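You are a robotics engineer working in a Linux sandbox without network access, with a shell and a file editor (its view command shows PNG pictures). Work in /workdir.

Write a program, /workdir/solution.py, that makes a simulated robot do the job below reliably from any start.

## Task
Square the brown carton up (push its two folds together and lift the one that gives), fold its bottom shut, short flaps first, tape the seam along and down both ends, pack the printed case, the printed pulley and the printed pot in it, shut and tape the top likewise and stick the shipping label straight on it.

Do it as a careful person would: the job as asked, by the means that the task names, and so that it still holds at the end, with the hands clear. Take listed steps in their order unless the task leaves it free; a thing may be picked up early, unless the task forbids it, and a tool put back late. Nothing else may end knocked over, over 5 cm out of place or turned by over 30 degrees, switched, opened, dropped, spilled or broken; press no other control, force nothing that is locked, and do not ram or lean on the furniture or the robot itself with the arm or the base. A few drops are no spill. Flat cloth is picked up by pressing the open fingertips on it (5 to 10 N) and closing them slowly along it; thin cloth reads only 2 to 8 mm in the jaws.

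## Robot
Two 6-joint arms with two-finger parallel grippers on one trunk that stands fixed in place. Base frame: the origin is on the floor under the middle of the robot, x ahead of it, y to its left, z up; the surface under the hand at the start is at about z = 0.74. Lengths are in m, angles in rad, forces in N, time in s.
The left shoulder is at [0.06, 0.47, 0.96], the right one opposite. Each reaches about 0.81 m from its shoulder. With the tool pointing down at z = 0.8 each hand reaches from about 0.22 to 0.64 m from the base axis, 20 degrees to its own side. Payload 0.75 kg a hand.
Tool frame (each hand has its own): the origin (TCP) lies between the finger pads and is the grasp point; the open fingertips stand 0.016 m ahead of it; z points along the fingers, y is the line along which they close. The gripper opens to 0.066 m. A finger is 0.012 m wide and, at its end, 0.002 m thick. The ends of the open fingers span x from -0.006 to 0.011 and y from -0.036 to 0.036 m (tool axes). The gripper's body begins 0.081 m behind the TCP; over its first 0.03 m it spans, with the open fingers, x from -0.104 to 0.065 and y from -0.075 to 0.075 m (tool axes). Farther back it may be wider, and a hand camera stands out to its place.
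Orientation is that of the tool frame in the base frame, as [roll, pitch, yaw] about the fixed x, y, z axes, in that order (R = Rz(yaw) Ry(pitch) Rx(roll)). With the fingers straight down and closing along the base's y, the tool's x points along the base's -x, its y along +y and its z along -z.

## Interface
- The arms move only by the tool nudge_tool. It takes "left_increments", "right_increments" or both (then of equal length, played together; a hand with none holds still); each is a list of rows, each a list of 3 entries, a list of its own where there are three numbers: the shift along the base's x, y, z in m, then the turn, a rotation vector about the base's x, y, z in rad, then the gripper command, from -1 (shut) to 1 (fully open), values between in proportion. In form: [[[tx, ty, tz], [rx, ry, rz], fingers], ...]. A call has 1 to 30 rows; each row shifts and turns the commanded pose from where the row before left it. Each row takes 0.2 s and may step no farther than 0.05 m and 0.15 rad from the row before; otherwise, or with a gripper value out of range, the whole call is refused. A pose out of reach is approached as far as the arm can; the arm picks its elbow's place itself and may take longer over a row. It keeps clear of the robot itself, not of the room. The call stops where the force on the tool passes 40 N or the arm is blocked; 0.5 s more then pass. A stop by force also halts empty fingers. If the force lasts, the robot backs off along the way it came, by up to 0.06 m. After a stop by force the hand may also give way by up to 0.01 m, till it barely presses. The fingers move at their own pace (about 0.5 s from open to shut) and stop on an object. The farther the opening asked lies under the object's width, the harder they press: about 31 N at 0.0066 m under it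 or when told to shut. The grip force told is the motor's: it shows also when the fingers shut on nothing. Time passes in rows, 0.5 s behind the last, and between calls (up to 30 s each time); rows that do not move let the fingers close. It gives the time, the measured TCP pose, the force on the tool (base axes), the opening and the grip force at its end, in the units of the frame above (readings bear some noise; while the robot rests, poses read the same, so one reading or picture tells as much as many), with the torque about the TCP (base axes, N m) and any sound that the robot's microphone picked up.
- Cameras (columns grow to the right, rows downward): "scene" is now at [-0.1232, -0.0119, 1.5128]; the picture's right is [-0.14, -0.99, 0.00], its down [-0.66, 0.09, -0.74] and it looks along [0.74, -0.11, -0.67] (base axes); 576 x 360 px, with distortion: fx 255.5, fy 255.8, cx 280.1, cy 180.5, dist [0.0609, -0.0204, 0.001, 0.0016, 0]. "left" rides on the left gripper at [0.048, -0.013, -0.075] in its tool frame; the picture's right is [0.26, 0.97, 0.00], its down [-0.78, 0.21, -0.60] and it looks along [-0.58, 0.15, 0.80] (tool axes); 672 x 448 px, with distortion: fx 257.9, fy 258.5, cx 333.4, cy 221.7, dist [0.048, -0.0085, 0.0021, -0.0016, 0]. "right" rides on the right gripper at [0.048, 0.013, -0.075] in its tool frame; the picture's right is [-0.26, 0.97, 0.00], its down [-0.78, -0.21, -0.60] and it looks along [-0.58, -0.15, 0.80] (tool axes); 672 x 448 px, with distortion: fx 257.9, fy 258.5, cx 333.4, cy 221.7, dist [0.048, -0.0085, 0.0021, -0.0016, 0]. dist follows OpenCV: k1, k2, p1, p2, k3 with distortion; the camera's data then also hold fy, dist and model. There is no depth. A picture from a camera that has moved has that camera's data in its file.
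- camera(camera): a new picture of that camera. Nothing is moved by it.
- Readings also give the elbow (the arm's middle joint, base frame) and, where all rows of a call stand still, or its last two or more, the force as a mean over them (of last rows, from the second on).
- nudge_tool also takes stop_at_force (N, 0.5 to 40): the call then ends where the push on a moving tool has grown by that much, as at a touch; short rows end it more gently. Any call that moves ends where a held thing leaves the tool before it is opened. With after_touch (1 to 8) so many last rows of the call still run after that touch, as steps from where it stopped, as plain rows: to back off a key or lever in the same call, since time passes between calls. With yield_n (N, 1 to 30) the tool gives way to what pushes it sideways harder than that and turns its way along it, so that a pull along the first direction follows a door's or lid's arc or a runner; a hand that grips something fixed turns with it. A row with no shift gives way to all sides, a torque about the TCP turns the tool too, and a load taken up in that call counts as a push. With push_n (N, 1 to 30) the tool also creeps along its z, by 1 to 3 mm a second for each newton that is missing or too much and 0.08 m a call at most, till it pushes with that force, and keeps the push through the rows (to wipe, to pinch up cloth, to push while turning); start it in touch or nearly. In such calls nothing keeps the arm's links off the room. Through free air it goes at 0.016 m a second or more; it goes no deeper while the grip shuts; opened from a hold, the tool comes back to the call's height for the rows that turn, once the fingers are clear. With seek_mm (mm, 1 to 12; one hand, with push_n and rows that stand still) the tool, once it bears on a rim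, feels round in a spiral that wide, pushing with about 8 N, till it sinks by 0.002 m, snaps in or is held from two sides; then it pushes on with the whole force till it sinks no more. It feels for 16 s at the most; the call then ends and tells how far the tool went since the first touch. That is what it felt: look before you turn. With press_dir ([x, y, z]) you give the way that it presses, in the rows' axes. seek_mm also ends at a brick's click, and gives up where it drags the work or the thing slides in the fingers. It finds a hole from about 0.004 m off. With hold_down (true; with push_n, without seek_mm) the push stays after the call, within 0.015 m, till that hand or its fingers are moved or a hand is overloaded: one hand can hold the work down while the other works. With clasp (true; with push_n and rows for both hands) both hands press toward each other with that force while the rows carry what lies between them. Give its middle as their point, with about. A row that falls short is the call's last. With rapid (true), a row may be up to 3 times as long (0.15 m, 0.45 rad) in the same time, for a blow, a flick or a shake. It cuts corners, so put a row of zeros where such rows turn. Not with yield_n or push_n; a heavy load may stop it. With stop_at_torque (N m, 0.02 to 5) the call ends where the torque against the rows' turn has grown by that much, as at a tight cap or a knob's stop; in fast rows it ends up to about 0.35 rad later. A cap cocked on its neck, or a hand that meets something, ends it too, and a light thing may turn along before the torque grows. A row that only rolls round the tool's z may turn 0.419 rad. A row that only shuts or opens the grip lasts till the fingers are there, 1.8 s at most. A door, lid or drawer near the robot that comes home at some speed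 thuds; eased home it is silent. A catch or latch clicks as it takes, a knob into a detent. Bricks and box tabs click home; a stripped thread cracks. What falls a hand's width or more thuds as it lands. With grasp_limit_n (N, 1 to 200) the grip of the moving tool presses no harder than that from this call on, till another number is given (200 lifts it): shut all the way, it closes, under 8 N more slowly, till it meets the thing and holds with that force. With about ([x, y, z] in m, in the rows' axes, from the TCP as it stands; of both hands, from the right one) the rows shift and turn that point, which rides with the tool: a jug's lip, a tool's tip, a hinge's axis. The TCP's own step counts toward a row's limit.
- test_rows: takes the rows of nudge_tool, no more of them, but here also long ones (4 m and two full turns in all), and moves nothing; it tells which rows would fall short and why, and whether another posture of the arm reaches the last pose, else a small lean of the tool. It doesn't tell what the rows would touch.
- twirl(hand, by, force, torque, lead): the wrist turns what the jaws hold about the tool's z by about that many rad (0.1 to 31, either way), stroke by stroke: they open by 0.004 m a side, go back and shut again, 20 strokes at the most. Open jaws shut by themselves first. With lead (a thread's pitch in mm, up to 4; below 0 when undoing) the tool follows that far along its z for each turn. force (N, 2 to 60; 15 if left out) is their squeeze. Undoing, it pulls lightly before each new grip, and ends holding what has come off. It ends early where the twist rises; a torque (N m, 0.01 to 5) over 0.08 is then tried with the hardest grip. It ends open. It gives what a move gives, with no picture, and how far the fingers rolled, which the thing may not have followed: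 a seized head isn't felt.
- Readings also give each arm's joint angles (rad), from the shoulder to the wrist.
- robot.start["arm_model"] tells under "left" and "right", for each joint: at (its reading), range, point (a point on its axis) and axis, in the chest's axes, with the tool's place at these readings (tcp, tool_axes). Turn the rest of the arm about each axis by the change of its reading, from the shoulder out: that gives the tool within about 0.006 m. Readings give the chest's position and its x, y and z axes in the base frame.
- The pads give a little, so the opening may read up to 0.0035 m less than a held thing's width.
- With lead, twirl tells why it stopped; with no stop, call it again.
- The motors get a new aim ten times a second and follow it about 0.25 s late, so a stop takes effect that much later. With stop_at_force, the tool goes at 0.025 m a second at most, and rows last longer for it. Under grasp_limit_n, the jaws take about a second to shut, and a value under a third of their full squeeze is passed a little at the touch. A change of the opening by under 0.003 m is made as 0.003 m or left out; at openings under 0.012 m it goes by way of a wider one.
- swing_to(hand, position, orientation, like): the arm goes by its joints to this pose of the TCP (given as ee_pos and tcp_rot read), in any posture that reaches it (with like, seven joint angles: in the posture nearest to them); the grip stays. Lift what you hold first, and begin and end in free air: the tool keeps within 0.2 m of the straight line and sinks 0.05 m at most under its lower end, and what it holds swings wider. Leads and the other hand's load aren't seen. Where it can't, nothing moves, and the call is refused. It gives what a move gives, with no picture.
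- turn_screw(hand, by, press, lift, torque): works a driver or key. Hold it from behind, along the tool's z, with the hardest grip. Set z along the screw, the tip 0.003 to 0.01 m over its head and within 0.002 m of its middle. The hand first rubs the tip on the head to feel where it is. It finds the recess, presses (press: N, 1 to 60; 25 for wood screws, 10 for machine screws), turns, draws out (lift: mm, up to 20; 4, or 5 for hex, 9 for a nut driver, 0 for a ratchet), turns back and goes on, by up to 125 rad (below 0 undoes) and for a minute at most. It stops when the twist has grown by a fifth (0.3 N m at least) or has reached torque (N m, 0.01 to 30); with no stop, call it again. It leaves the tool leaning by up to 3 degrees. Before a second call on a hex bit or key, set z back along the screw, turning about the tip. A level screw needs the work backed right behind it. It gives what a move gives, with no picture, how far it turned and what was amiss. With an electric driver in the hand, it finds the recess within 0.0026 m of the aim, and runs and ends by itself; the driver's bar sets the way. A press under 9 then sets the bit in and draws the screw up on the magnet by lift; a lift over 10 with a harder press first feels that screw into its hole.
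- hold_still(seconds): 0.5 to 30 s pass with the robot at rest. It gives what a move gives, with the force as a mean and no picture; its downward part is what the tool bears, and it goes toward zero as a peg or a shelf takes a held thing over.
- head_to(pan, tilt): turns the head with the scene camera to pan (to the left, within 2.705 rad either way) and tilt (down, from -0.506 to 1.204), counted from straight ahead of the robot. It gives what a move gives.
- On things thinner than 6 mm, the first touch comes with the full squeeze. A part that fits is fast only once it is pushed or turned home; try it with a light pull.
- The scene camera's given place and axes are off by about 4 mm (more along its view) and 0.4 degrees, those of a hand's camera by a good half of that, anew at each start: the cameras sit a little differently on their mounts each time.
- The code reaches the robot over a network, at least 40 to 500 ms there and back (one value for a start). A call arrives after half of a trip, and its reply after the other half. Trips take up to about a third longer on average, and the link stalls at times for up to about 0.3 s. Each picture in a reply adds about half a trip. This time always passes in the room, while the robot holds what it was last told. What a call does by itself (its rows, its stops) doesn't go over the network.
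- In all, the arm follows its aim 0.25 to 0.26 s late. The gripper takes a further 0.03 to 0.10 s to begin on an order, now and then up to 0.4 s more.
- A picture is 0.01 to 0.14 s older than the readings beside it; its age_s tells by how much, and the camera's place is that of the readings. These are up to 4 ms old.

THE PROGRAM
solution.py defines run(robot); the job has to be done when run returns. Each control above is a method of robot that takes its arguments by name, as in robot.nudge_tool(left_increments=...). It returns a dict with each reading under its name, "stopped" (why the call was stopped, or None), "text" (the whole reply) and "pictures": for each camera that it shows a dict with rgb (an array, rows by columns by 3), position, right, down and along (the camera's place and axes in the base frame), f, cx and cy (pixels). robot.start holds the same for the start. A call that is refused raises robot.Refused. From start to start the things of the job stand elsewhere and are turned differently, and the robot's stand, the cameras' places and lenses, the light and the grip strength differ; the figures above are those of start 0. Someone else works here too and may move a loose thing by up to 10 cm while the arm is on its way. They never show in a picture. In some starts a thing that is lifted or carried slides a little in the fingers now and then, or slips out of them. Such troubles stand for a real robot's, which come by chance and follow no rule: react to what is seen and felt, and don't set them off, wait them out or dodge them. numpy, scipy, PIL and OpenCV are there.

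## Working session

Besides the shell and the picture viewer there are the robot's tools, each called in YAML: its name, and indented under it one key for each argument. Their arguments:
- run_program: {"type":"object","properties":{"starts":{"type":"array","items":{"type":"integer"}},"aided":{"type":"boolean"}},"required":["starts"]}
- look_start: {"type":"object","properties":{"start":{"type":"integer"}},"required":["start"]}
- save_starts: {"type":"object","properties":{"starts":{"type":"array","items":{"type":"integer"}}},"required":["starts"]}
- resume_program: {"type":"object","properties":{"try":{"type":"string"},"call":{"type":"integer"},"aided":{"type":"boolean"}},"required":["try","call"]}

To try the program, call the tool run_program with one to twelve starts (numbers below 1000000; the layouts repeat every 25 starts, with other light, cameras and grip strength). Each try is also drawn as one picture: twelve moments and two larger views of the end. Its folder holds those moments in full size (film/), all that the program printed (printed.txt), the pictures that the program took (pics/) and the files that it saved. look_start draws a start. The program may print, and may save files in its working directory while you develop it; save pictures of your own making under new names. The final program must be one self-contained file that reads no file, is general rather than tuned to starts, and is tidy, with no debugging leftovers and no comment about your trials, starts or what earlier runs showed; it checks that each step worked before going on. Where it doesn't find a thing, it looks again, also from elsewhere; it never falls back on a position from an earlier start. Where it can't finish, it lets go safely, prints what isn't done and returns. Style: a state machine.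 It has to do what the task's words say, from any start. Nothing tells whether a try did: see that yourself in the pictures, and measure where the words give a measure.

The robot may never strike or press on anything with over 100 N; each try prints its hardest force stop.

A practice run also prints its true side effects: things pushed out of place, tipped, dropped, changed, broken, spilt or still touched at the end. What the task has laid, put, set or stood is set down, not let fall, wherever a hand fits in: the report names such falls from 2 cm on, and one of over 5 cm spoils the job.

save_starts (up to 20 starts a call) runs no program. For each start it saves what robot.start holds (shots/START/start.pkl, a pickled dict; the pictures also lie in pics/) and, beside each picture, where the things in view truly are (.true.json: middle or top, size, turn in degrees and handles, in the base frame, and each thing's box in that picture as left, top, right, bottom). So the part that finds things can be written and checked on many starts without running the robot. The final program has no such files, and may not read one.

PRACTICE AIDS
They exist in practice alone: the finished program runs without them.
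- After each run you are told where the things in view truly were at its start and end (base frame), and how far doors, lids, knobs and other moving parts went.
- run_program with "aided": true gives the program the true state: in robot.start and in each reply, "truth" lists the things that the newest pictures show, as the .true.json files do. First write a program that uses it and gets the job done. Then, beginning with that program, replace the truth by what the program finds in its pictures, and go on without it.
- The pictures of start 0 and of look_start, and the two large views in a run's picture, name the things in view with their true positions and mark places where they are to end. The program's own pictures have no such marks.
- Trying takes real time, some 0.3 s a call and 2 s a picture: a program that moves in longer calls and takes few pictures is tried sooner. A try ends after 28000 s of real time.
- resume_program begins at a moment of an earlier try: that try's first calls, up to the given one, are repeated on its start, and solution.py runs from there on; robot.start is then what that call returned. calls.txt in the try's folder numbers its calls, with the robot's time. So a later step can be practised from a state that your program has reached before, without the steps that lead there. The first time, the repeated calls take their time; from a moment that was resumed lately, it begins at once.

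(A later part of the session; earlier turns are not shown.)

```bash
cd /workdir; sed -n 420,895p src/h_job.py
```

```text
            self.gun = found
            path = gun_path(self.gun, self.roll_side)
            body.move(right=path[1])
            body.settle("right")
        self.gun_home = self.gun_home or self.gun
        body.move(right=path[2], step=0.012)
        body.grip(right=-1, squeeze=14)
        self.note("gun width", body.width("right"), body.reply["right_grasp_force"], None)
        if not 0.018 < body.width("right") < 0.04:
            raise Failed("the tape gun is not in the fingers")
        self.hold = Hold()
        for pose in path[3:]:
            arm.load = min(Hold.WEIGHT, arm.load[0] + 1.5), self.hold.middle
            body.move(right=pose, step=0.012)
            if pose is path[5]:
                body.grip(right=-1)         # the gun has turned between the pads as far as it should
        body.move(right=swung(path[-1], self.hold.pose(self.carton, *TAPE_WAY[0]), self.roll_side))
        return "aim_gun"

    def roll(self, along, height, lean, ahead=0.0, down=0.0, step=0.008):
        """Sends the roller to a place on the track, pressing ahead or down, and gives the place it got to.

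        The next step makes up for what the arm lacks, and follows the surface that it presses on.
        """
        body, carton = self.body, self.carton
        body.arms["right"].point, body.heard = self.hold.roller, []
        aim, force = vec(along, 0, height), vec(ahead, 0, -down)
        body.move(right=self.hold.pose(carton, aim + self.lack, lean, self.steer, carton.track @ force),
                  step=step, angle=0.05, push=dict(right=carton.track @ force))
        (p, R), (q, S) = body.where("right"), body.goal("right")
        off = (p - q + (R - S) @ self.hold.roller) @ carton.track
        place = aim + self.lack + off
        self.lack = np.clip(self.lack + 0.6 * np.where(np.abs(force) > 2, off, aim - place), -0.025, 0.025)
        gshow(self, f"{mm(aim)[::2]} at{mm(place)} lack{mm(self.lack)} st{deg(self.steer):.0f}", False)
        return place

    def tape_wall(self, start, heights, lean):
        """Steps the roller up to an end wall till tape is heard to run off, and rolls it through these heights.

        Pressed much harder than that, the gun would twist out of the fingers. Gives the place along the track.
        """
        way = -np.sign(start)
        self.roll(start, heights[0], lean, step=0.015)
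        for along in start + way * np.arange(0, 0.058, 0.003):
            wall = self.roll(along, heights[0], lean)[0]
            if "rip" in self.body.heard:
                break
        else:
            wall = start + way * 0.035
        for height in heights[1:]:
            self.roll(wall + 0.004 * way, height, lean)
        return wall

    def tape_lid(self, stop):
        """Rolls on along the seam in short steps. Where no tape is heard to run off, goes back and presses harder."""
        force = 10
        while self.along < stop:
            self.along += 0.01
            lean = np.interp(self.along, (-0.04, 0.04, 0.07), (4, 8, 47))
            place = self.roll(self.along, 0.012, lean, 0.5, force * np.interp(lean, (8, 47), (1, 0.75)))
            if place[2] < 0 and self.along < -0.06:     # it has slipped back off the edge
                self.lack[2] = 0
                self.roll(place[0], 0.025, 0)
                place = self.roll(self.along + 0.008, 0.02, 0)
            elif "rip" in self.body.heard:
                self.laid = self.along
            elif self.along - self.laid > 0.035 and force < 14:
                self.along, force = self.laid - 0.005, force + 2
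        return place

    def sight_roller(self, place, reach=0.0):
        """How far the left hand's camera sees the roller from a place on the track, and the gun's tilt."""
        near = self.carton.lid + self.carton.track @ (place + 0.008 * X)
        seen, tilt, score = find_roller(self.body.picture("left"), self.carton, near, reach)
        self.note("sight", (seen - near) @ self.carton.track, deg(tilt), score, None)
        if score < 0.3:
            raise Failed("the tape gun's roller is not where it should be")
        return seen - near, tilt

    def aim_gun(self):
        """Looks at the gun beyond the far end, and puts right what is known of how it sits in the hand."""
        body = self.body
        self.lack, self.steer = np.zeros(3), 0.0
        self.roll(-0.15, 0.035, 6)
        if body.regain("right"):
            self.lack = np.zeros(3)
        for _ in range(4):
            place = self.roll(-0.15, 0.035, 6)
            off, tilt = self.sight_roller(place, 0.025)
            self.hold = Hold(self.hold.pivot - deg(tilt), self.hold.roller + off @ body.where("right")[1])
            if norm(off) < 0.003 and abs(tilt) < 0.025:
                break
        if abs(self.hold.pivot - Hold.PIVOT) > 16:
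            raise Failed("the tape gun has slid in the fingers")
        return "tape_first_half"

    def tape_first_half(self):
        """Up the far end, over its edge and along the seam. The left hand's camera keeps the roller on its track."""
        body, across = self.body, self.carton.n
        self.tape_wall(-0.148, (-0.036, -0.043, -0.03, -0.02, -0.01, 0, 0.01, 0.02), -2)
        self.roll(-0.1, 0.02, 0)
        self.along = self.laid = -0.108
        for stop in (-0.1, -0.08, -0.05, -0.02, 0.005, 0.02):
            place = self.tape_lid(stop)
            aside = self.sight_roller(vec(place[0], 0, 0.012))[0] @ across
            self.steer = np.clip(-aside / 0.07, -0.12, 0.12)
            self.hold.roller = self.hold.roller + 0.4 * aside * across @ body.where("right")[1]
        self.hold.roller = self.hold.roller - (place[2] - 0.01) * Z @ body.where("right")[1]
        self.lack[2] -= place[2] - 0.01
        return "tape_second_half"

    def tape_second_half(self):
        """The left hand makes way, and the roller goes on to the near end and down it."""
        body, carton = self.body, self.carton
        path = beside_path(carton)
        body.move(left=path[0], push=dict(left=0 * Z))
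        body.move(left=path[1:-1], grip=dict(left=-1))
        body.move(left=path[-1], step=0.012, push=dict(left=-14 * Z))
        level, follow = self.tape_lid(0.075)[2], self.lack[2]
        for along in np.arange(0.09, END + 0.045, 0.007):
            self.lack[2] = follow
            if self.roll(along, 0.012, 47, 0.5, 7.5)[2] < level - 0.006:
                break
        else:
            raise Failed("the roller does not go over the edge")
        self.lack[::2], self.steer = 0, 0.0
        self.hold.roller = self.hold.roller - 0.005 * carton.n @ body.where("right")[1]     # it will twist to the right
        wall = self.tape_wall(END + 0.032, (-0.014, -0.023, -0.032, -0.041, -0.049), 56)
        self.roll(wall + 0.025, -0.049, 56)
        body.move(right=[self.hold.pose(carton, *stage) for stage in TAPE_WAY[-2:]], step=0.015)
        gshow(self, "off")
        return "put_gun"

    def put_gun(self):
        body, arm = self.body, self.body.arms["right"]
        self.back_off("left")
        path = lowering_path(self.gun_home, self.roll_side, self.hold.pivot)
        body.move(right=swung(path[0], self.hold.pose(self.carton, (-0.12, 0, 0.06), 10), self.roll_side)[::-1])
        gshow(self, "top")
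        body.move(right=path[1])
        gshow(self, "level")
        for pose in path[2:5]:
            body.move(right=pose, step=0.012)
            gshow(self, "low")
            arm.load = max(0, arm.load[0] - 1.5), self.hold.middle
        with contextlib.suppress(Failed):       # the handle may meet the table a little early
            body.move(right=path[5], step=0.008)
        gshow(self, "down")
        body.grip(right=1)
        self.hold = None
        body.move(right=path[6])
        return "check_tape"

    def check_tape(self):
        """Looks whether the tape runs all along the seam and down both ends."""
        body, carton = self.body, self.carton
        looks = [looking(carton.lid + about_z(carton.yaw) @ vec(along, across, height), carton.lid + END * carton.u,
                         carton.yaw + roll)
                 for along, across, height, roll in itertools.product((0.22, 0.2), (-0.17, -0.21), (0.13, 0.16), (1.8, 1.3))]
        body.go(right=self.easiest("right", looks))
        far = body.picture("right")
        body.rest("right")
        carton = self.see_carton(*(carton.folded(90, angle) for angle in (90, 70, 45)))
        scene = body.picture("scene")
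        self.note_things(scene)
        down = np.outer(np.arange(0.012, 0.031 if self.retaped else 0.043, 0.006), Z)
        strip = [tape_on(view, points, carton.n) - least for view, points, least in (
            (far, carton.lid - 0.006 * Z + END * carton.u - down, 0.06),
            (scene, carton.lid + np.outer(np.linspace(0.1, -0.1, 23), carton.u), 0.07),
            (scene, carton.lid - END * carton.u - down, 0.14))]
        self.note("tape", strip[0] / 10, strip[1].min(), strip[1].argmin(), strip[2] / 10)
        self.retaped = np.hstack(strip).min() < 0
        if self.retaped:
            return "fold_long"
        self.taped, self.creased = self.taped + 1, False
        return "turn_over" if carton.up < 0 else "place_shut"

    def span(self):
        """Distance between the fingertips of the two hands."""
        (p, R), (q, S) = map(self.body.where, HANDS)
        return norm(p + R @ TIP - q - S @ TIP)

    def turn_over(self):
        body = self.body
        start = self.choose_place(clasp, self.carton, np.arange(-40, 11, 5), check=lambda c: self.drag_way(c)[1] + 0.5)[0]
        self.note("goal", start)
        if not self.is_at(start):
            self.drag(start)
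            return "turn_over"
        goal = self.plan_packing(Carton((0.39, 0.03), rad(-30), 1, 180 - start.shear, start.flaps))[0]
        goal = self.choose_place(clasp, goal, np.arange(-40, 11, 5),
                                 check=lambda c: min(self.reach(turning_paths(start, c).items())))[0]
        self.note("goal", goal)
        paths = turning_paths(start, goal)
        body.go(grip=dict(left=1, right=1), **paths)
        body.move(**{h: paths[h][1] for h in HANDS})
        body.settle(*HANDS)
        self.check_carton()
        body.move(**{h: paths[h][2] for h in HANDS}, step=0.01)
        self.bound_for, spans = goal, []
        for middle, A, lean in turning_frames(start, goal):
            body.move(**clasping(middle, A, lean), step=0.015, angle=0.08,
                      push={h: -9 * side(h) * A[:, 1] for h in HANDS})
            cshow(self, lean)
            spans.append(self.span())
            if spans[-1] < max(0.135, spans[0] - 0.014):
                raise Failed("the carton has slipped from the hands")
        self.carton = goal
        body.move(**{h: paths[h][-2] for h in HANDS}, step=0.006, push={h: 0 * Z for h in HANDS})
        body.move(**{h: paths[h][-1] for h in HANDS})
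        body.rest()
        self.see_carton(shears=(-4, 0, 4))
        return "place_open"

    def seek_part(self):
        return "pick_part" if self.see_part(self.body.picture("scene"), self.unpacked[0]) else "check_part"

    def pick_part(self):
        body, name = self.body, self.unpacked[0]
        if self.pick_way(name, self.room)[1] < -0.6:
            return "draw_part"
        way, ease = self.pick_way(name, self.room.beside(self.carton))
        self.note("pick", way, ease, None)
        if ease < -1:
            return "place_open"
        body.go(grip=dict(left=OPENING[name]), left=picking_path(name, self.parts[name][0], *way, self.slot_side))
        for attempt in range(6):
            was = self.parts[name][0]
            path = picking_path(name, was, *way, self.slot_side)
            body.move(left=path[1 + (attempt > 0)])
            body.settle("left")
            found = self.see_part(body.picture("left"), name)
            self.note(name, found and found[0] - was, found and deg(found[1]), way, body.robot.T["printed " + name]["centre"], body.robot.T["printed " + name]["yaw"], None)
            if not found or norm(found[0] - was) > (0.015 if attempt else 0.04):
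                raise Failed("the %s is not under the hand" % name)
            if attempt and norm(found[0] - was) < 0.005:
                break
            if name == "case":
                way = heading(bearing(way[0]) + wrap(found[1] - bearing(way[0]), np.pi)), way[1]
        body.move(left=path[3], step=0.01)
        body.grip(left=-1)
        self.note("width", body.width("left"), None)
        if not GRASPED[name][0] < body.width("left") < GRASPED[name][1]:
            raise Failed("the %s is not in the fingers" % name)
        self.carries = name
        body.move(left=shifted(path[3], 0.03 * Z), step=0.015)
        body.move(left=path[1::-1])
        return "put_part"

    def draw_part(self):
        """Brings a part nearer that the hand cannot take where it lies."""
        body, name = self.body, self.unpacked[0]
        path = hooking_path(name, *self.parts[name])
        body.go(grip=dict(left=-1), left=path)
        body.move(left=path[1])
        body.settle("left")
        if not self.see_part(body.picture("left"), name):
            raise Failed("the %s is not under the hand" % name)
        path = hooking_path(name, *self.parts[name])
        body.move(left=path[2:5], step=0.01)
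        body.move(left=path[5:])
        body.rest("left")
        return "seek_part"

    def put_part(self):
        body, name = self.body, self.carries
        path = packing_path(self.see_carton(), name, self.slot_side)
        body.go(left=path)
        body.settle("left")
        self.check_carton()
        body.move(left=path[1:], step=0.015)
        self.note(body.width("left"), body.lag("left"))
        body.grip(left=-0.4 if name == "pot" else 1)
        self.carries = None
        body.move(left=path[-2::-1], step=0.02)
        return "check_part"

    def check_part(self):
        """Looks into the carton. If the part is not there, looks for it all round."""
        body, name, carton = self.body, self.unpacked[0], self.carton
        body.go(left=self.easiest("left", [
            looking(carton.foot + 0.27 * Z - 0.03 * heading(carton.yaw + roll), carton.foot, carton.yaw + roll)
            for roll in (0, -0.5, -1.0, -1.5)]))
        view = body.picture("left")
        inside = grid(carton.foot + 0.02 * Z, carton.u, carton.n, (0.22, 0.15), 0.002)
        area = view.sample(inside, coloured(view, name).astype(np.float32)).sum() * 0.002 ** 2
        self.note(name, area * 1e4, body.robot.T["printed " + name])
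        if area > 0.0005:
            self.unpacked.remove(name)
            self.room.boxes.pop(name, None)
            body.rest("left")
            self.see_carton()
            return "seek_part" if self.unpacked else "place_open"
        for stop in SURVEY:
            body.go(left=surveying("left", *stop))
            if self.see_part(body.picture("left"), name):
                return "pick_part"
        raise Failed("the %s is nowhere to be seen" % name)

    def easiest(self, hand, poses):
        return max(poses, key=lambda pose: self.reach([(hand, [pose])])[0])

    def place_shut(self):
        """Slides the sealed carton to where it is out of the way to the label, and both hands reach its lid."""
        self.peeling, goal = self.plan_labelling()
        self.note("goal", goal, self.peeling)
        if self.is_at(goal):
            return "take_label"
        self.drag(goal)
        return "take_label" if self.is_at(goal, 0.012) else "place_shut"

    def take_label(self):
        """Pinches the end that stands out over the feeder, and draws the label off."""
        body = self.body
        before = find_feeder(body.picture("scene"))
        middle, yaw = self.label
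        body.go(right=self.easiest("right", [
            looking(middle - back * heading(way) + height * Z, middle, way)
            for back, height in ((0.1, 0.17), (0.14, 0.15), (0.17, 0.13))
            for way in (yaw, bearing(from_shoulder("right", middle)))]))
        *self.label, score = find_label(body.picture("right"), *self.label)
        self.note("label", self.label[0], deg(self.label[1]), score, before[2], body.robot.T["shipping label"], None)
        if score < 0.45:
            raise Failed("the label is not on its feeder")
        path = peeling_path(self.label, *self.peeling)
        body.go(grip=dict(right=0), right=path)
        body.move(right=path[1])
        body.settle("right")
        after = find_feeder(body.picture("scene"))
        self.note("again", after[0] - before[0], after[2], None)
        if norm(after[0] - before[0]) > 0.008:
            raise Failed("the feeder has been moved")
        body.move(right=path[2], step=0.012)
        body.grip(right=-1)
        body.move(right=path[3:], step=0.012)
        self.carries = "label"
        return "lay_label"

    def lay_label(self):
        """Sets the label straight over the lid, lays it down, and holds its far end while the fingers draw out."""
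        body, grasp = self.body, self.peeling[0]
        middle, yaw = place = label_place(self.see_carton())
        strokes = smoothing_path(self.carton)
        body.go(right=laying_path(place, grasp))
        for _ in range(3):
            body.move(right=laying_path(place, grasp)[1])
            body.settle("right")
            seen, way, score = find_label(body.picture("scene"), middle + 0.099 * Z, yaw, 0.025, 25, 13)
            self.note("hangs", seen - middle, deg(way - yaw), score, body.robot.T["shipping label"], deg(yaw), None)
            if score < 0.2:
                self.carries = None
                raise Failed("the label is not in the fingers")
            if abs(way - yaw) < rad(2.5) and norm((seen - middle)[:2]) < 0.008:
                break
            place = middle + about_z(yaw - way) @ ((place[0] - seen) * LEVEL), place[1] + yaw - way
        path = laying_path(place, grasp)
        body.go(grip=dict(left=0), left=strokes)
        body.move(right=path[2], step=0.015)
        body.settle("right")
        self.check_carton()
        body.move(right=path[3:6], step=0.008)
        body.move(left=strokes[1])
        body.move(left=strokes[2], step=0.01, push=dict(left=-9 * Z))
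        self.carries, self.labelled = None, True
        body.grip(right=-0.7)
        body.move(right=path[6], step=0.008)
        body.move(right=path[7])
        body.rest("right")
        return "smooth_label"

    def smooth_label(self):
        body = self.body
        strokes = smoothing_path(self.carton)
        if not body.arms["left"].push.any():
            body.go(grip=dict(left=0), left=strokes)
            body.move(left=strokes[1:3], step=0.015, push=dict(left=-9 * Z))
        body.move(left=strokes[3:-2], step=0.008)
        body.move(left=strokes[-2], push=dict(left=0 * Z))
        body.move(left=strokes[-1])
        body.rest("left")
        middle, yaw = label_place(self.see_carton())
        seen, way, score = find_label(body.picture("scene"), middle, yaw, 0.03, 20)
        self.note("label", seen - middle, deg(way - yaw), score, body.robot.T["shipping label"])
        if score < 0.3 or abs(way - yaw) > rad(8):
            print("Not done: the label does not lie straight on the lid.")
        return None

    def back_off(self, hand):
        """Lifts an empty hand off whatever it touches, and takes it to its resting place."""
        body, arm = self.body, self.body.arms[hand]
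        p, R = body.goal(hand)
        up, inward = max(0.05, self.carton.top + 0.04 - p[2]) * Z, -from_shoulder(hand, p)
        for path in ([(p + 0.03 * Z, R), (p + up + back * inward, R)] for back in (0, 0.03, 0.08)):
            if arm.follow(densify([(p, R)] + path))[1] > -0.1:
                body.move(**{hand: path[0]}, push={hand: 0 * Z}, step=0.012)
                body.move(**{hand: path[1]})
                break
        arm.push = np.zeros(3)
        body.rest(hand)

    def recover(self):
        """After a step has gone wrong: sees to what the hands still hold, or gets them clear."""
        body = self.body
        if self.hold and body.width("right") > 0.015:
            place = (body.goal("right")[0] + body.goal("right")[1] @ self.hold.roller - self.carton.lid) @ self.carton.track
            body.shift("right", max(0.005, 0.04 - place[2]) * Z, push=dict(right=0 * Z), step=0.012)
            return "put_gun"
        if self.carries == "label":
            self.back_off("right")
            self.back_off("left")
            return "lay_label"
        if self.carries and body.width("left") > 0.6 * GRASPED[self.carries][0]:
            self.back_off("left")
            return "put_part"
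        self.hold = self.carries = None
        body.arms["right"].load = 0.0, TIP
        body.grip(**{h: max(body.arms[h].grip, min(1, body.width(h) / 0.033 - 0.5)) for h in HANDS})
        for h in HANDS:
            self.back_off(h)
        return "take_stock"

    def take_stock(self):
        """Looks at how things stand, and tells the step to go on from."""
        now = self.carton
        self.note_things(self.body.picture("scene"))
        if not now.up:
            guesses = [now.but(shear=shear) for shear in (2, 12, 25, 45, 65, 85)]
        elif self.taped > (now.up > 0):
            guesses = [now]
        elif self.creased:
            guesses = [now.folded(90, angle) for angle in (0, 25, 50, 75, 90)]
        else:
            guesses = [now.folded(angle, 0) for angle in ((10, 35, 60, 90) if now.upper_flaps[0] else (0,))]
        carton = self.see_carton(*guesses, *filter(None, [self.bound_for]), shears=(-6, 0, 6))
        if not carton.up:
            return "stand_up" if carton.shear > 68 else "place_flat"
        if self.taped > (carton.up > 0):
            return "smooth_label" if self.labelled else "place_shut" if carton.up > 0 else "turn_over"
        return {0: "place_open", 90: "check_tape"}.get(carton.upper_flaps[1], "fold_long")

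    def let_go(self, hand):
        """Lowers what a hand holds till it bears on something, and opens the fingers."""
        body = self.body
        if (self.hold and hand == "right") or (self.carries in SLOTS and hand == "left"):
                body.touch(hand, step=0.005, most=0.4)
        body.grip(**{hand: 1})

    def give_up(self):
        """Sets down what the hands hold, gets them clear, and tells what is left to do."""
        steps = [self.put_gun] * bool(self.hold) + [
            functools.partial(step, hand) for step in (self.let_go, self.back_off) for hand in HANDS]
        for step in steps:
                step()
        left = (["square the carton up"] * (not (self.carton and self.carton.up))
                + ["shut and tape the bottom"] * (self.taped < 1) + ["pack the " + name for name in self.unpacked]
                + ["shut and tape the top"] * (self.taped < 2) + ["stick the label on"])
        print("Not done: " + ", ".join(left) + ".")

    def note(self, *what):
        pass


def run(robot):
    """Each state is a method of the job, and gives the name of the next one."""
    job, state, visits = Job(robot), "survey", collections.Counter()
    while state:
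        visits[state] += 1
        if visits[state] > 12:
            return job.give_up()
        try:
            state = getattr(job, state)()
        except Exception as trouble:
            print("%s: %s" % (state, trouble))
            state = "recover" if job.carton else "survey"
```

```bash
cd /workdir; cat src/g_paths.py
```

```text
# ---------------------------------------------------------------- paths of the hands

def side(hand):
    return 1 if hand == "left" else -1


def from_shoulder(hand, point):
    return unit((point - vec(0.06, 0.47 * side(hand), 0)) * LEVEL)


def looking(place, target, roll):
    """Tool pose that puts the hand's camera at a place, with a point in the free part of its picture."""
    R = axes(target - place, -heading(roll)) @ about_y(rad(16))
    return place - R @ vec(0.048, 0, -0.075), R


def surveying(hand, place, target, roll):
    mirror = vec(1, side(hand), 1)
    return looking(mirror * place, mirror * (*target, TABLE), roll * side(hand))


def drag_paths(stops, height=0.0):
    """Shut fingertips on the flat or the sealed carton, as it goes through these places."""
    paths = {}
    for h in HANDS:
        points = [(c.lid - 0.003 * Z if c.up else c.foot + 0.012 * Z) - 0.09 * side(h) * c.u + height * Z
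                  for c in stops]
        paths[h] = [tip_at(p, tilted(from_shoulder(h, p), np.clip(250 * (norm(
            (p - vec(0.06, 0.47 * side(h), 0)) * LEVEL) - 0.47), 12, 45))) for p in points]
    return paths


def opened(carton, slide, shear=90):
    """The lying carton at a stage of its opening. It slides to the right, which makes room on its left."""
    along = [slide * np.interp(s, (20, 80), (0, 1)) + 0.075 * np.cos(rad(s)) for s in (carton.shear, shear)]
    return carton.but(place=carton.centre + (along[1] - along[0]) * carton.u, shear=shear)


def fold_poses(carton, slide, shear, gap=0.0, lift=0.0):
    """Open fingers at the two folds of the opening carton, so far off them and over them.

    The flat carton gives only if it is pushed at the height of its creases. Later the right fingers'
    sides bear on their fold from above, so that they can go on alone once the walls stand upright.
    """
    u, a = carton.u, rad(shear)
    left_fold = opened(carton, slide, shear).foot - (0.11 + 0.075 * np.cos(a)) * u
    right_fold = left_fold + (0.22 + 0.15 * np.cos(a) + 0.002 * np.sin(a)) * u + (0.0027 + 0.153 * np.sin(a)) * Z
    lean = np.interp(shear, (45, 85), (20, 44))
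    depth = np.interp(shear, (25, 45, 85), (0, 0.008, 0.014))
    return {"left": tip_at(left_fold - gap * u + (lift + 0.01 * np.sin(rad(lean))) * Z,
                           tilted(u, lean), vec(-0.001, 0, 0.016)),
            "right": tip_at(right_fold + gap * u + lift * Z, tilted(-u, np.interp(shear, (20, 45, 85), (24, 5, -12))),
                            vec(-0.001 - 0.21 * depth, 0, 0.016 - depth))}


def stand_frames(tube, goal):
    """Middle and axes of the carton while it is lifted and turned bottom up."""
    frames = []
    for angle, height in ((0, 0.0785), (16, 0.135), (35, 0.18), (60, 0.18), (92, 0.16), (92, 0.12)):
        f = np.clip((angle - 16) / 74, 0, 1)
        frames.append((tube.foot + (goal.foot - tube.foot) * f + height * Z,
                       about_z(wrap(goal.yaw - tube.yaw) * f) @ turn(tube.u, -rad(angle)) @ tube.R))
    return frames


def stand_path(tube, goal):
    """The left hand takes the upper bottom flap of the lying carton, and stands the carton up by it."""
    a = rad(50)
    held = axes(vec(np.sin(a), np.cos(a), 0), vec(np.cos(a), -np.sin(a), 0))
    grasp = vec(0.075 * np.cos(rad(tube.shear)), -0.098, 0.075 * np.sin(rad(tube.shear)) + 0.002)
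    path = [tip_at(middle + R @ grasp, R @ held, vec(0.004, 0, 0.008)) for middle, R in stand_frames(tube, goal)]
    path[0] = tip_at(tube.centre + tube.R @ grasp, path[1][1], vec(0.004, 0, 0.008))
    back = -0.075 * tube.R @ held[:, 2]
    return [shifted(path[0], back + 0.08 * Z), shifted(path[0], back + 0.012 * Z)] + path


def short_flap_paths(carton):
    """The inner fingertip of each open hand bends a short flap in, until the hand straddles flap and wall.

    If the carton is askew, the hands work nearer to its sharp corners, which squares it.
    """
    hinge, paths = carton.centre + Carton.SHORT_HINGE * Z, {h: [] for h in HANDS}
    corner = np.clip(0.09 * carton.rise @ carton.u, -0.018, 0.018) * carton.rise
    for h, (inward, height) in itertools.product(HANDS, (
            (-0.035, 0.1), (-0.025, 0.062), (0, 0.06), (0.026, 0.048), (0.04, 0.025), (0.042, 0), (0.035, -0.03))):
        out, late = -side(h) * carton.u, np.interp(inward, (-0.025, 0.026), (0, 1))
        lean = -0.21 * out + 0.1 * carton.n if h == "left" else -0.21 * late * out + (0.45 - 0.21 * late) * carton.n
        R = axes(lean - Z, carton.n)
        inner = vec(0.004, -0.034 * np.sign(R[:, 1] @ out), 0.016)
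        aside = -side(h) * np.interp(height, (-0.03, 0.025), (0.3, 1)) * corner
        paths[h].append(tip_at(hinge + (0.11 - inward) * out + aside + height * Z, R, inner))
    return paths


def squared(carton):
    """The standing carton as folding its short flaps leaves it."""
    return carton.but(yaw=carton.yaw + 0.4 * carton.up * rad(90 - carton.shear), shear=90)


def over_lid(carton, way, lean, *places):
    """Poses with the fingertips at places along the lid, across it and over it.

    The tool leans toward a direction that is counted from the carton's length.
    """
    R = tilted(heading(carton.yaw + rad(way)), lean)
    return [tip_at(carton.lid + np.array(place) @ np.array([carton.u, carton.n, Z]), R) for place in places]


def long_flap_paths(carton):
    """The right hand backs the carton up while the left folds the far flap; then the right folds the near
    one, and the left takes over both with open fingers."""
    return [("right", over_lid(carton, 90, 38, (-0.02, -0.12, 0.11), (-0.02, -0.12, 0.026), (-0.02, -0.083, 0.026))),
            ("left", over_lid(carton, -18, 40, (-0.04, 0.125, 0.12), (-0.04, 0.125, 0.056), (-0.04, 0.048, 0.054),
                              (-0.04, 0.02, 0.042), (-0.04, 0.012, 0.026), (-0.04, 0.024, 0))),
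            ("right", over_lid(carton, 90, 38, (-0.02, -0.115, 0.026), (0, -0.115, 0.06), (0, -0.058, 0.058),
                               (0, -0.032, 0.044), (0, -0.023, 0.026), (0, -0.03, 0),
                               (0, -0.03, 0.04), (0, -0.12, 0.1))),
            ("left", over_lid(carton, -18, 40, (-0.04, 0.038, 0.076))
             + over_lid(carton, 0, 35, (-0.09, 0.004, 0.076), (-0.09, 0.002, 0)))]


class Hold:
    """How the tape gun sits in the right hand: its nose sinks as it is lifted."""
    GRASP = vec(-0.061, -0.016, -0.003)
    PIVOT = 52                                      # degrees; the more, the longer the handle lies between the pads
    WEIGHT, GIVE = 4.5, 0.13                        # N, and rad for each N m about the roll's axis

    def __init__(self, pivot=PIVOT, roller=None):
        self.pivot = pivot
        self.R = about_y(-rad(pivot)) * (1, -1, -1)
        self.middle = self.R @ (0.025 * X - self.GRASP)
        self.roller = self.R @ (ROLLER - self.GRASP) if roller is None else roller

    def pose(self, carton, place, lean, steer=0.0, force=np.zeros(3)):
        """The roller at a place on the carton's track, the handle leaning ahead.

        The pads give, so the hand turns farther than the gun when the roller presses.
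        """
        G = about_z(-steer) @ axes(-carton.n, -Z * np.cos(rad(lean)) + carton.u * np.sin(rad(lean)))
        p, R = tip_at(carton.lid + carton.track @ place, G @ self.R.T, self.roller)
        torque = np.cross(R @ self.roller, force) + np.cross(R @ self.middle, self.WEIGHT * Z)
        return p, turn(carton.n, self.GIVE * torque @ carton.n) @ R


def gun_path(gun, roll=0, pivot=Hold.PIVOT):
    """From over the lying gun down to its handle, and up again while its nose stays on the table.

    The wrist is near one end of its roll; `roll` tells which, if that is settled.
    """
    middle, yaw = gun
    grasp = middle + about_z(yaw) @ Hold.GRASP
    askew = wrap(yaw - bearing(from_shoulder("right", grasp)))
    roll = np.copysign(1, roll or askew)
    way = heading(yaw - askew + roll * max(roll * askew, rad(11)))
    R = axes(-Z, way)
    path = [(grasp + height * Z, R) for height in (0.13, 0.045, 0)]
    for angle in (pivot / 3, pivot * 2 / 3, *np.linspace(pivot, 70, 4)):
        a = rad(angle)
        path.append((grasp + (0.21 * np.sin(a) - 0.019) * Z,
                     turn(np.cross(Z, way), rad(max(0, angle - pivot))) @ R))
    return path + [shifted(path[-1], 0.04 * Z)]


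def lowering_path(gun, roll, pivot):
    """The gun comes down nearly level, so that it would not tumble if it slipped. Then the open hand leaves."""
    path = gun_path(gun, roll, pivot)
    grasp, R = path[2]
    R = turn(np.cross(Z, R[:, 0]), rad(25 - pivot)) @ R
    return [shifted(path[-1], 0.07 * Z)] + [(grasp + height * Z, R) for height in (0.22, 0.075, 0.04, 0.015, 0, 0.13)]


def swung(first, last, way):
    """From one pose to another by a turn round the vertical, to the left (1) or to the right (-1).

    It rises first and travels late.
    """
    angle = way * (way * (bearing(last[1][:, 1]) - bearing(first[1][:, 1])) % (2 * np.pi))
    return [(first[0] + (last[0] - first[0]) * (f * f, f * f, min(1, 1.5 * f)),
             about_z(angle * f) @ between(first, (last[0], about_z(-angle) @ last[1]), f)[1])
            for f in np.linspace(0, 1, 16)]


def clasping(middle, A, lean, gap=0.0):
    """Open fingertips of both hands on the long walls of the carton, whose axes are A.

    The tips hold only while they stand nearly square on the card.
    """
    poses = {}
    for h, roll in zip(HANDS, (163, 25)):
        out, line = side(h) * Y, about_y(rad(roll)) @ X
        z = np.cross(out, line) * np.sin(rad(lean)) - out * np.cos(rad(lean))
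        poses[h] = tip_at(middle + A @ ((Carton.WIDTH / 2 + Carton.BOARD + gap) * out - 0.02 * Z),
                          A @ axes(z, np.cross(line, z)))
    return poses


def turning_frames(start, goal):
    """Middle and axes of the carton, and the hands' lean, while it is turned over in the air."""
    high = vec(0.385, -0.01, 0.98)
    stages = ([(start.centre + height * Z, start.yaw, 0, -12) for height in (0, 0.06)]
              + [(high, rad(-15), 45 * k, 4 * k - 8) for k in range(5)]
              + [(goal.centre + height * Z, goal.yaw, 180, 12) for height in (0.08, 0.015, -0.002)])
    return [(middle, about_z(yaw) @ about_y(-rad(angle)), lean) for middle, yaw, angle, lean in stages]


def turning_paths(start, goal):
    frames = turning_frames(start, goal)
    (a, A, first), (b, B, last) = frames[0], frames[-1]
    poses = ([clasping(a + 0.1 * Z, A, first - 20, 0.025), clasping(a, A, first, 0.015)]
             + [clasping(*frame) for frame in frames]
             + [clasping(b + 0.005 * Z, B, last, 0.015), clasping(b + 0.13 * Z, B, last + 25, 0.03)])
    return {h: [pose[h] for pose in poses] for h in HANDS}


def holding(name, foot, way, lean, sign):
    """The left hand on a part whose foot is at a point. The pot is taken by its wall, to this side of it."""
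    return tip_at(foot + GRASP_HEIGHT[name] * Z, tilted(way, lean), vec(0.004, 0.023 * sign * (name == "pot"), 0.006))


def picking_path(name, foot, way, lean, sign):
    return [holding(name, foot + height * Z - back * way, way, lean, sign)
            for height, back in ((0.19, 0.03), (0.09, 0.02), (0.04, 0.005), (0, 0))]


def hooking_path(name, foot, yaw):
    """The shut left fingers reach behind a part and draw it in; the case by one end, so that it turns."""
    out = from_shoulder("left", foot)
    along = heading(yaw) if name == "case" else np.cross(Z, out)
    along *= np.sign(along @ (0.3 * np.cross(Z, out) - out))
    across = unit(out - (out @ along) * along)
    end = 0.027 * (name == "case") * along
    return [tip_at(foot + (0.6 + 9 * behind) * end + behind * across + height * Z, tilted(out, 42))
            for behind, height in ((-0.05, 0.17), (-0.04, 0.09), (0.05, 0.055), (0.048, 0.012), (-0.015, 0.012),
                                   (0.0, 0.07), (-0.05, 0.17))]


OPENING = {"case": 1, "pulley": 1, "pot": -0.05}
GRASP_HEIGHT = {"case": 0.021, "pulley": 0.018, "pot": 0.028}
GRASPED = {"case": (0.045, 0.056), "pulley": (0.044, 0.055), "pot": (0.002, 0.012)}
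# Places along and across the carton, near its middle, where the short flaps do not sweep.
SLOTS = {"case": (0, 0.03), "pulley": (-0.028, -0.035), "pot": (0.028, -0.035)}


def packing_path(carton, name, sign):
    """The gripper is too broad to go in upright: it leans, and sets the part down by the wall it points at."""
    along, across = SLOTS[name] * vec(1, sign)
    path = []
    for f, height, roll in ((0.2, 0.21, 16), (0.6, 0.17, 10), (1, 0.11, 0), (1, 0.015, 0)):
        p, R = holding(name, carton.foot + f * (along * carton.u + across * carton.n) + height * Z,
                       np.sign(across) * carton.n, 28, sign)
        path.append((p, turn(carton.n, -rad(roll)) @ R))
    return path


def towing_paths(stops):
    """The left hand pinches a flap of the standing carton, as that goes through these places.

    It takes the near short flap; if that is bent in, the long one on its side.
    """
    return {"left": [tip_at(c.centre + 0.077 * c.n + 0.104 * Z, tilted(c.u, 20)) if c.upper_flaps[0] else
                     tip_at(c.centre - 0.112 * c.u + 0.1 * Z, tilted(c.up * c.rise, 10 if c.up > 0 else 24))
                     for c in stops]}


def beside_path(carton):
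    """The left hand makes way for the tape gun, and holds the lid down next to the seam."""
    return (over_lid(carton, 0, 35, (-0.095, 0.002, 0.03), (-0.115, 0.05, 0.07), (-0.09, 0.12, 0.07))
            + over_lid(carton, -50, 50, (-0.01, 0.09, 0.04), (-0.01, 0.055, 0.025), (-0.01, 0.055, 0)))


def pinching(label, grasp, pitch, ahead=0.0, back=0.0, height=0.0):
    """The right hand on the near end of a label that lies at (middle, bearing); or so far from there.

    grasp tells how many degrees askew the hand points, and to which side its camera stands.
    """
    (middle, yaw), (askew, roll) = label, grasp
    way, a = heading(yaw), rad(pitch)
    R = turn(way * np.sin(a) + Z * np.cos(a), rad(askew)) @ axes(way * np.cos(a) - Z * np.sin(a), roll * np.cross(Z, way))
    return tip_at(middle + (0.017 - LABEL_SIZE[0] / 2 + ahead) * way - back * R[:, 2] + height * Z, R)


LABEL_PLACE = vec(-0.008, -0.03, 0)       # on the right half of the lid, along the seam


def label_place(carton):
    return carton.lid + about_z(carton.yaw) @ LABEL_PLACE, carton.yaw


def peeling_path(label, grasp, pitch):
    return [pinching(label, grasp, pitch, *stage) for stage in (
        (0, 0.05, 0.12), (0, 0.05), (), (-0.03, 0, 0.02), (-0.05, 0, 0.07), (-0.05, 0, 0.17))]


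def laying_path(place, grasp):
    """The hanging end lands first, and stays where it is while the hand sinks. Then the fingers draw out."""
    path = [pinching(place, grasp, *stage) for stage in (
        (20, 0.012, 0, 0.13), (-3, 0, 0, 0.11), (18, 0.014, 0, 0.065), (18, 0.014, 0, 0.05), (22, 0.005, 0, 0.03),
        (27, 0.001, 0, 0.014), (27, 0, 0.035, 0.008))]
    return path + [shifted(path[-1], 0.09 * heading(place[1] - np.pi / 2) + 0.06 * Z)]


def smoothing_path(carton):
    """The left fingertips come down on the label's far end, and stroke it down to and fro."""
    return over_lid(carton, -60, 50, *(LABEL_PLACE + np.array([
        (0, 0.14, 0.1), (0.03, 0, 0.04), (0.03, 0, 0), (0.03, 0.014, 0), (-0.036, 0.014, 0), (-0.036, -0.014, 0),
        (0.036, -0.014, 0), (0.036, -0.014, 0.03), (0, 0.14, 0.1)])))


END = Carton.LENGTH / 2 + Carton.BOARD
# The roller's way: its place on the track, and the lean of the gun.
TAPE_WAY = (((-0.15, 0, 0.035), 6), ((-0.15, 0, -0.045), -2), ((-0.125, 0, 0.02), -2), ((0.035, 0, 0.012), 8),
            ((0.08, 0, 0.012), 47), ((0.13, 0, 0.012), 47), ((0.15, 0, -0.045), 56), ((0.15, 0, 0.05), 28))


# ---------------------------------------------------------------- plans
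# A plan gives the points of the room that a piece of work takes up, and its (hand, path) pairs.

def shape(*cartons):
    return np.vstack([carton.edges(0.04)[0] for carton in cartons])


def opening(carton, slide):
    shears = [carton.shear] + [s for s in (20, 45, 65, 85, 110, 135) if s > carton.shear]
    stages = [(carton.shear, 0.025, 0.09), (carton.shear, 0.025)] + [(s,) for s in shears]
    poses = [fold_poses(carton, slide, *stage) for stage in stages]
    tube = opened(carton, slide)
    return (shape(*(opened(carton, slide, shear) for shear in shears)),
            [("left", [pose["left"] for pose in poses[:-2]]), ("right", [pose["right"] for pose in poses]),
             ("left", stand_path(tube, tube)[:4])])


def closing(carton, _):
    square = squared(carton)
    pushed = square.but(place=square.centre - 0.012 * square.u, yaw=square.yaw - 0.05)      # folding may leave it so
    roller = square.lid + corners((-0.14, -0.17, 0.16), (-0.035, 0.035), [-0.068]) @ square.track.T
    moves = [("right", [Hold().pose(c, *stage) for stage in TAPE_WAY]) for c in (pushed, square)]
    moves += [("left", beside_path(square)), *short_flap_paths(carton).items(), *long_flap_paths(square)]
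    return np.vstack([shape(carton, square), roller]), moves + (clasp(square, _)[1] if carton.up < 0 else [])


def clasp(carton, _):
    paths = turning_paths(carton, carton)
    return shape(carton), [(h, paths[h][:4] if carton.up < 0 else paths[h][-5:]) for h in HANDS]


def packing(carton, sign):
    return shape(carton), [("left", packing_path(carton, name, sign)) for name in SLOTS]


def labelling(carton, grasp):
    return shape(carton), [("right", laying_path(label_place(carton), grasp)), ("left", smoothing_path(carton))]
```

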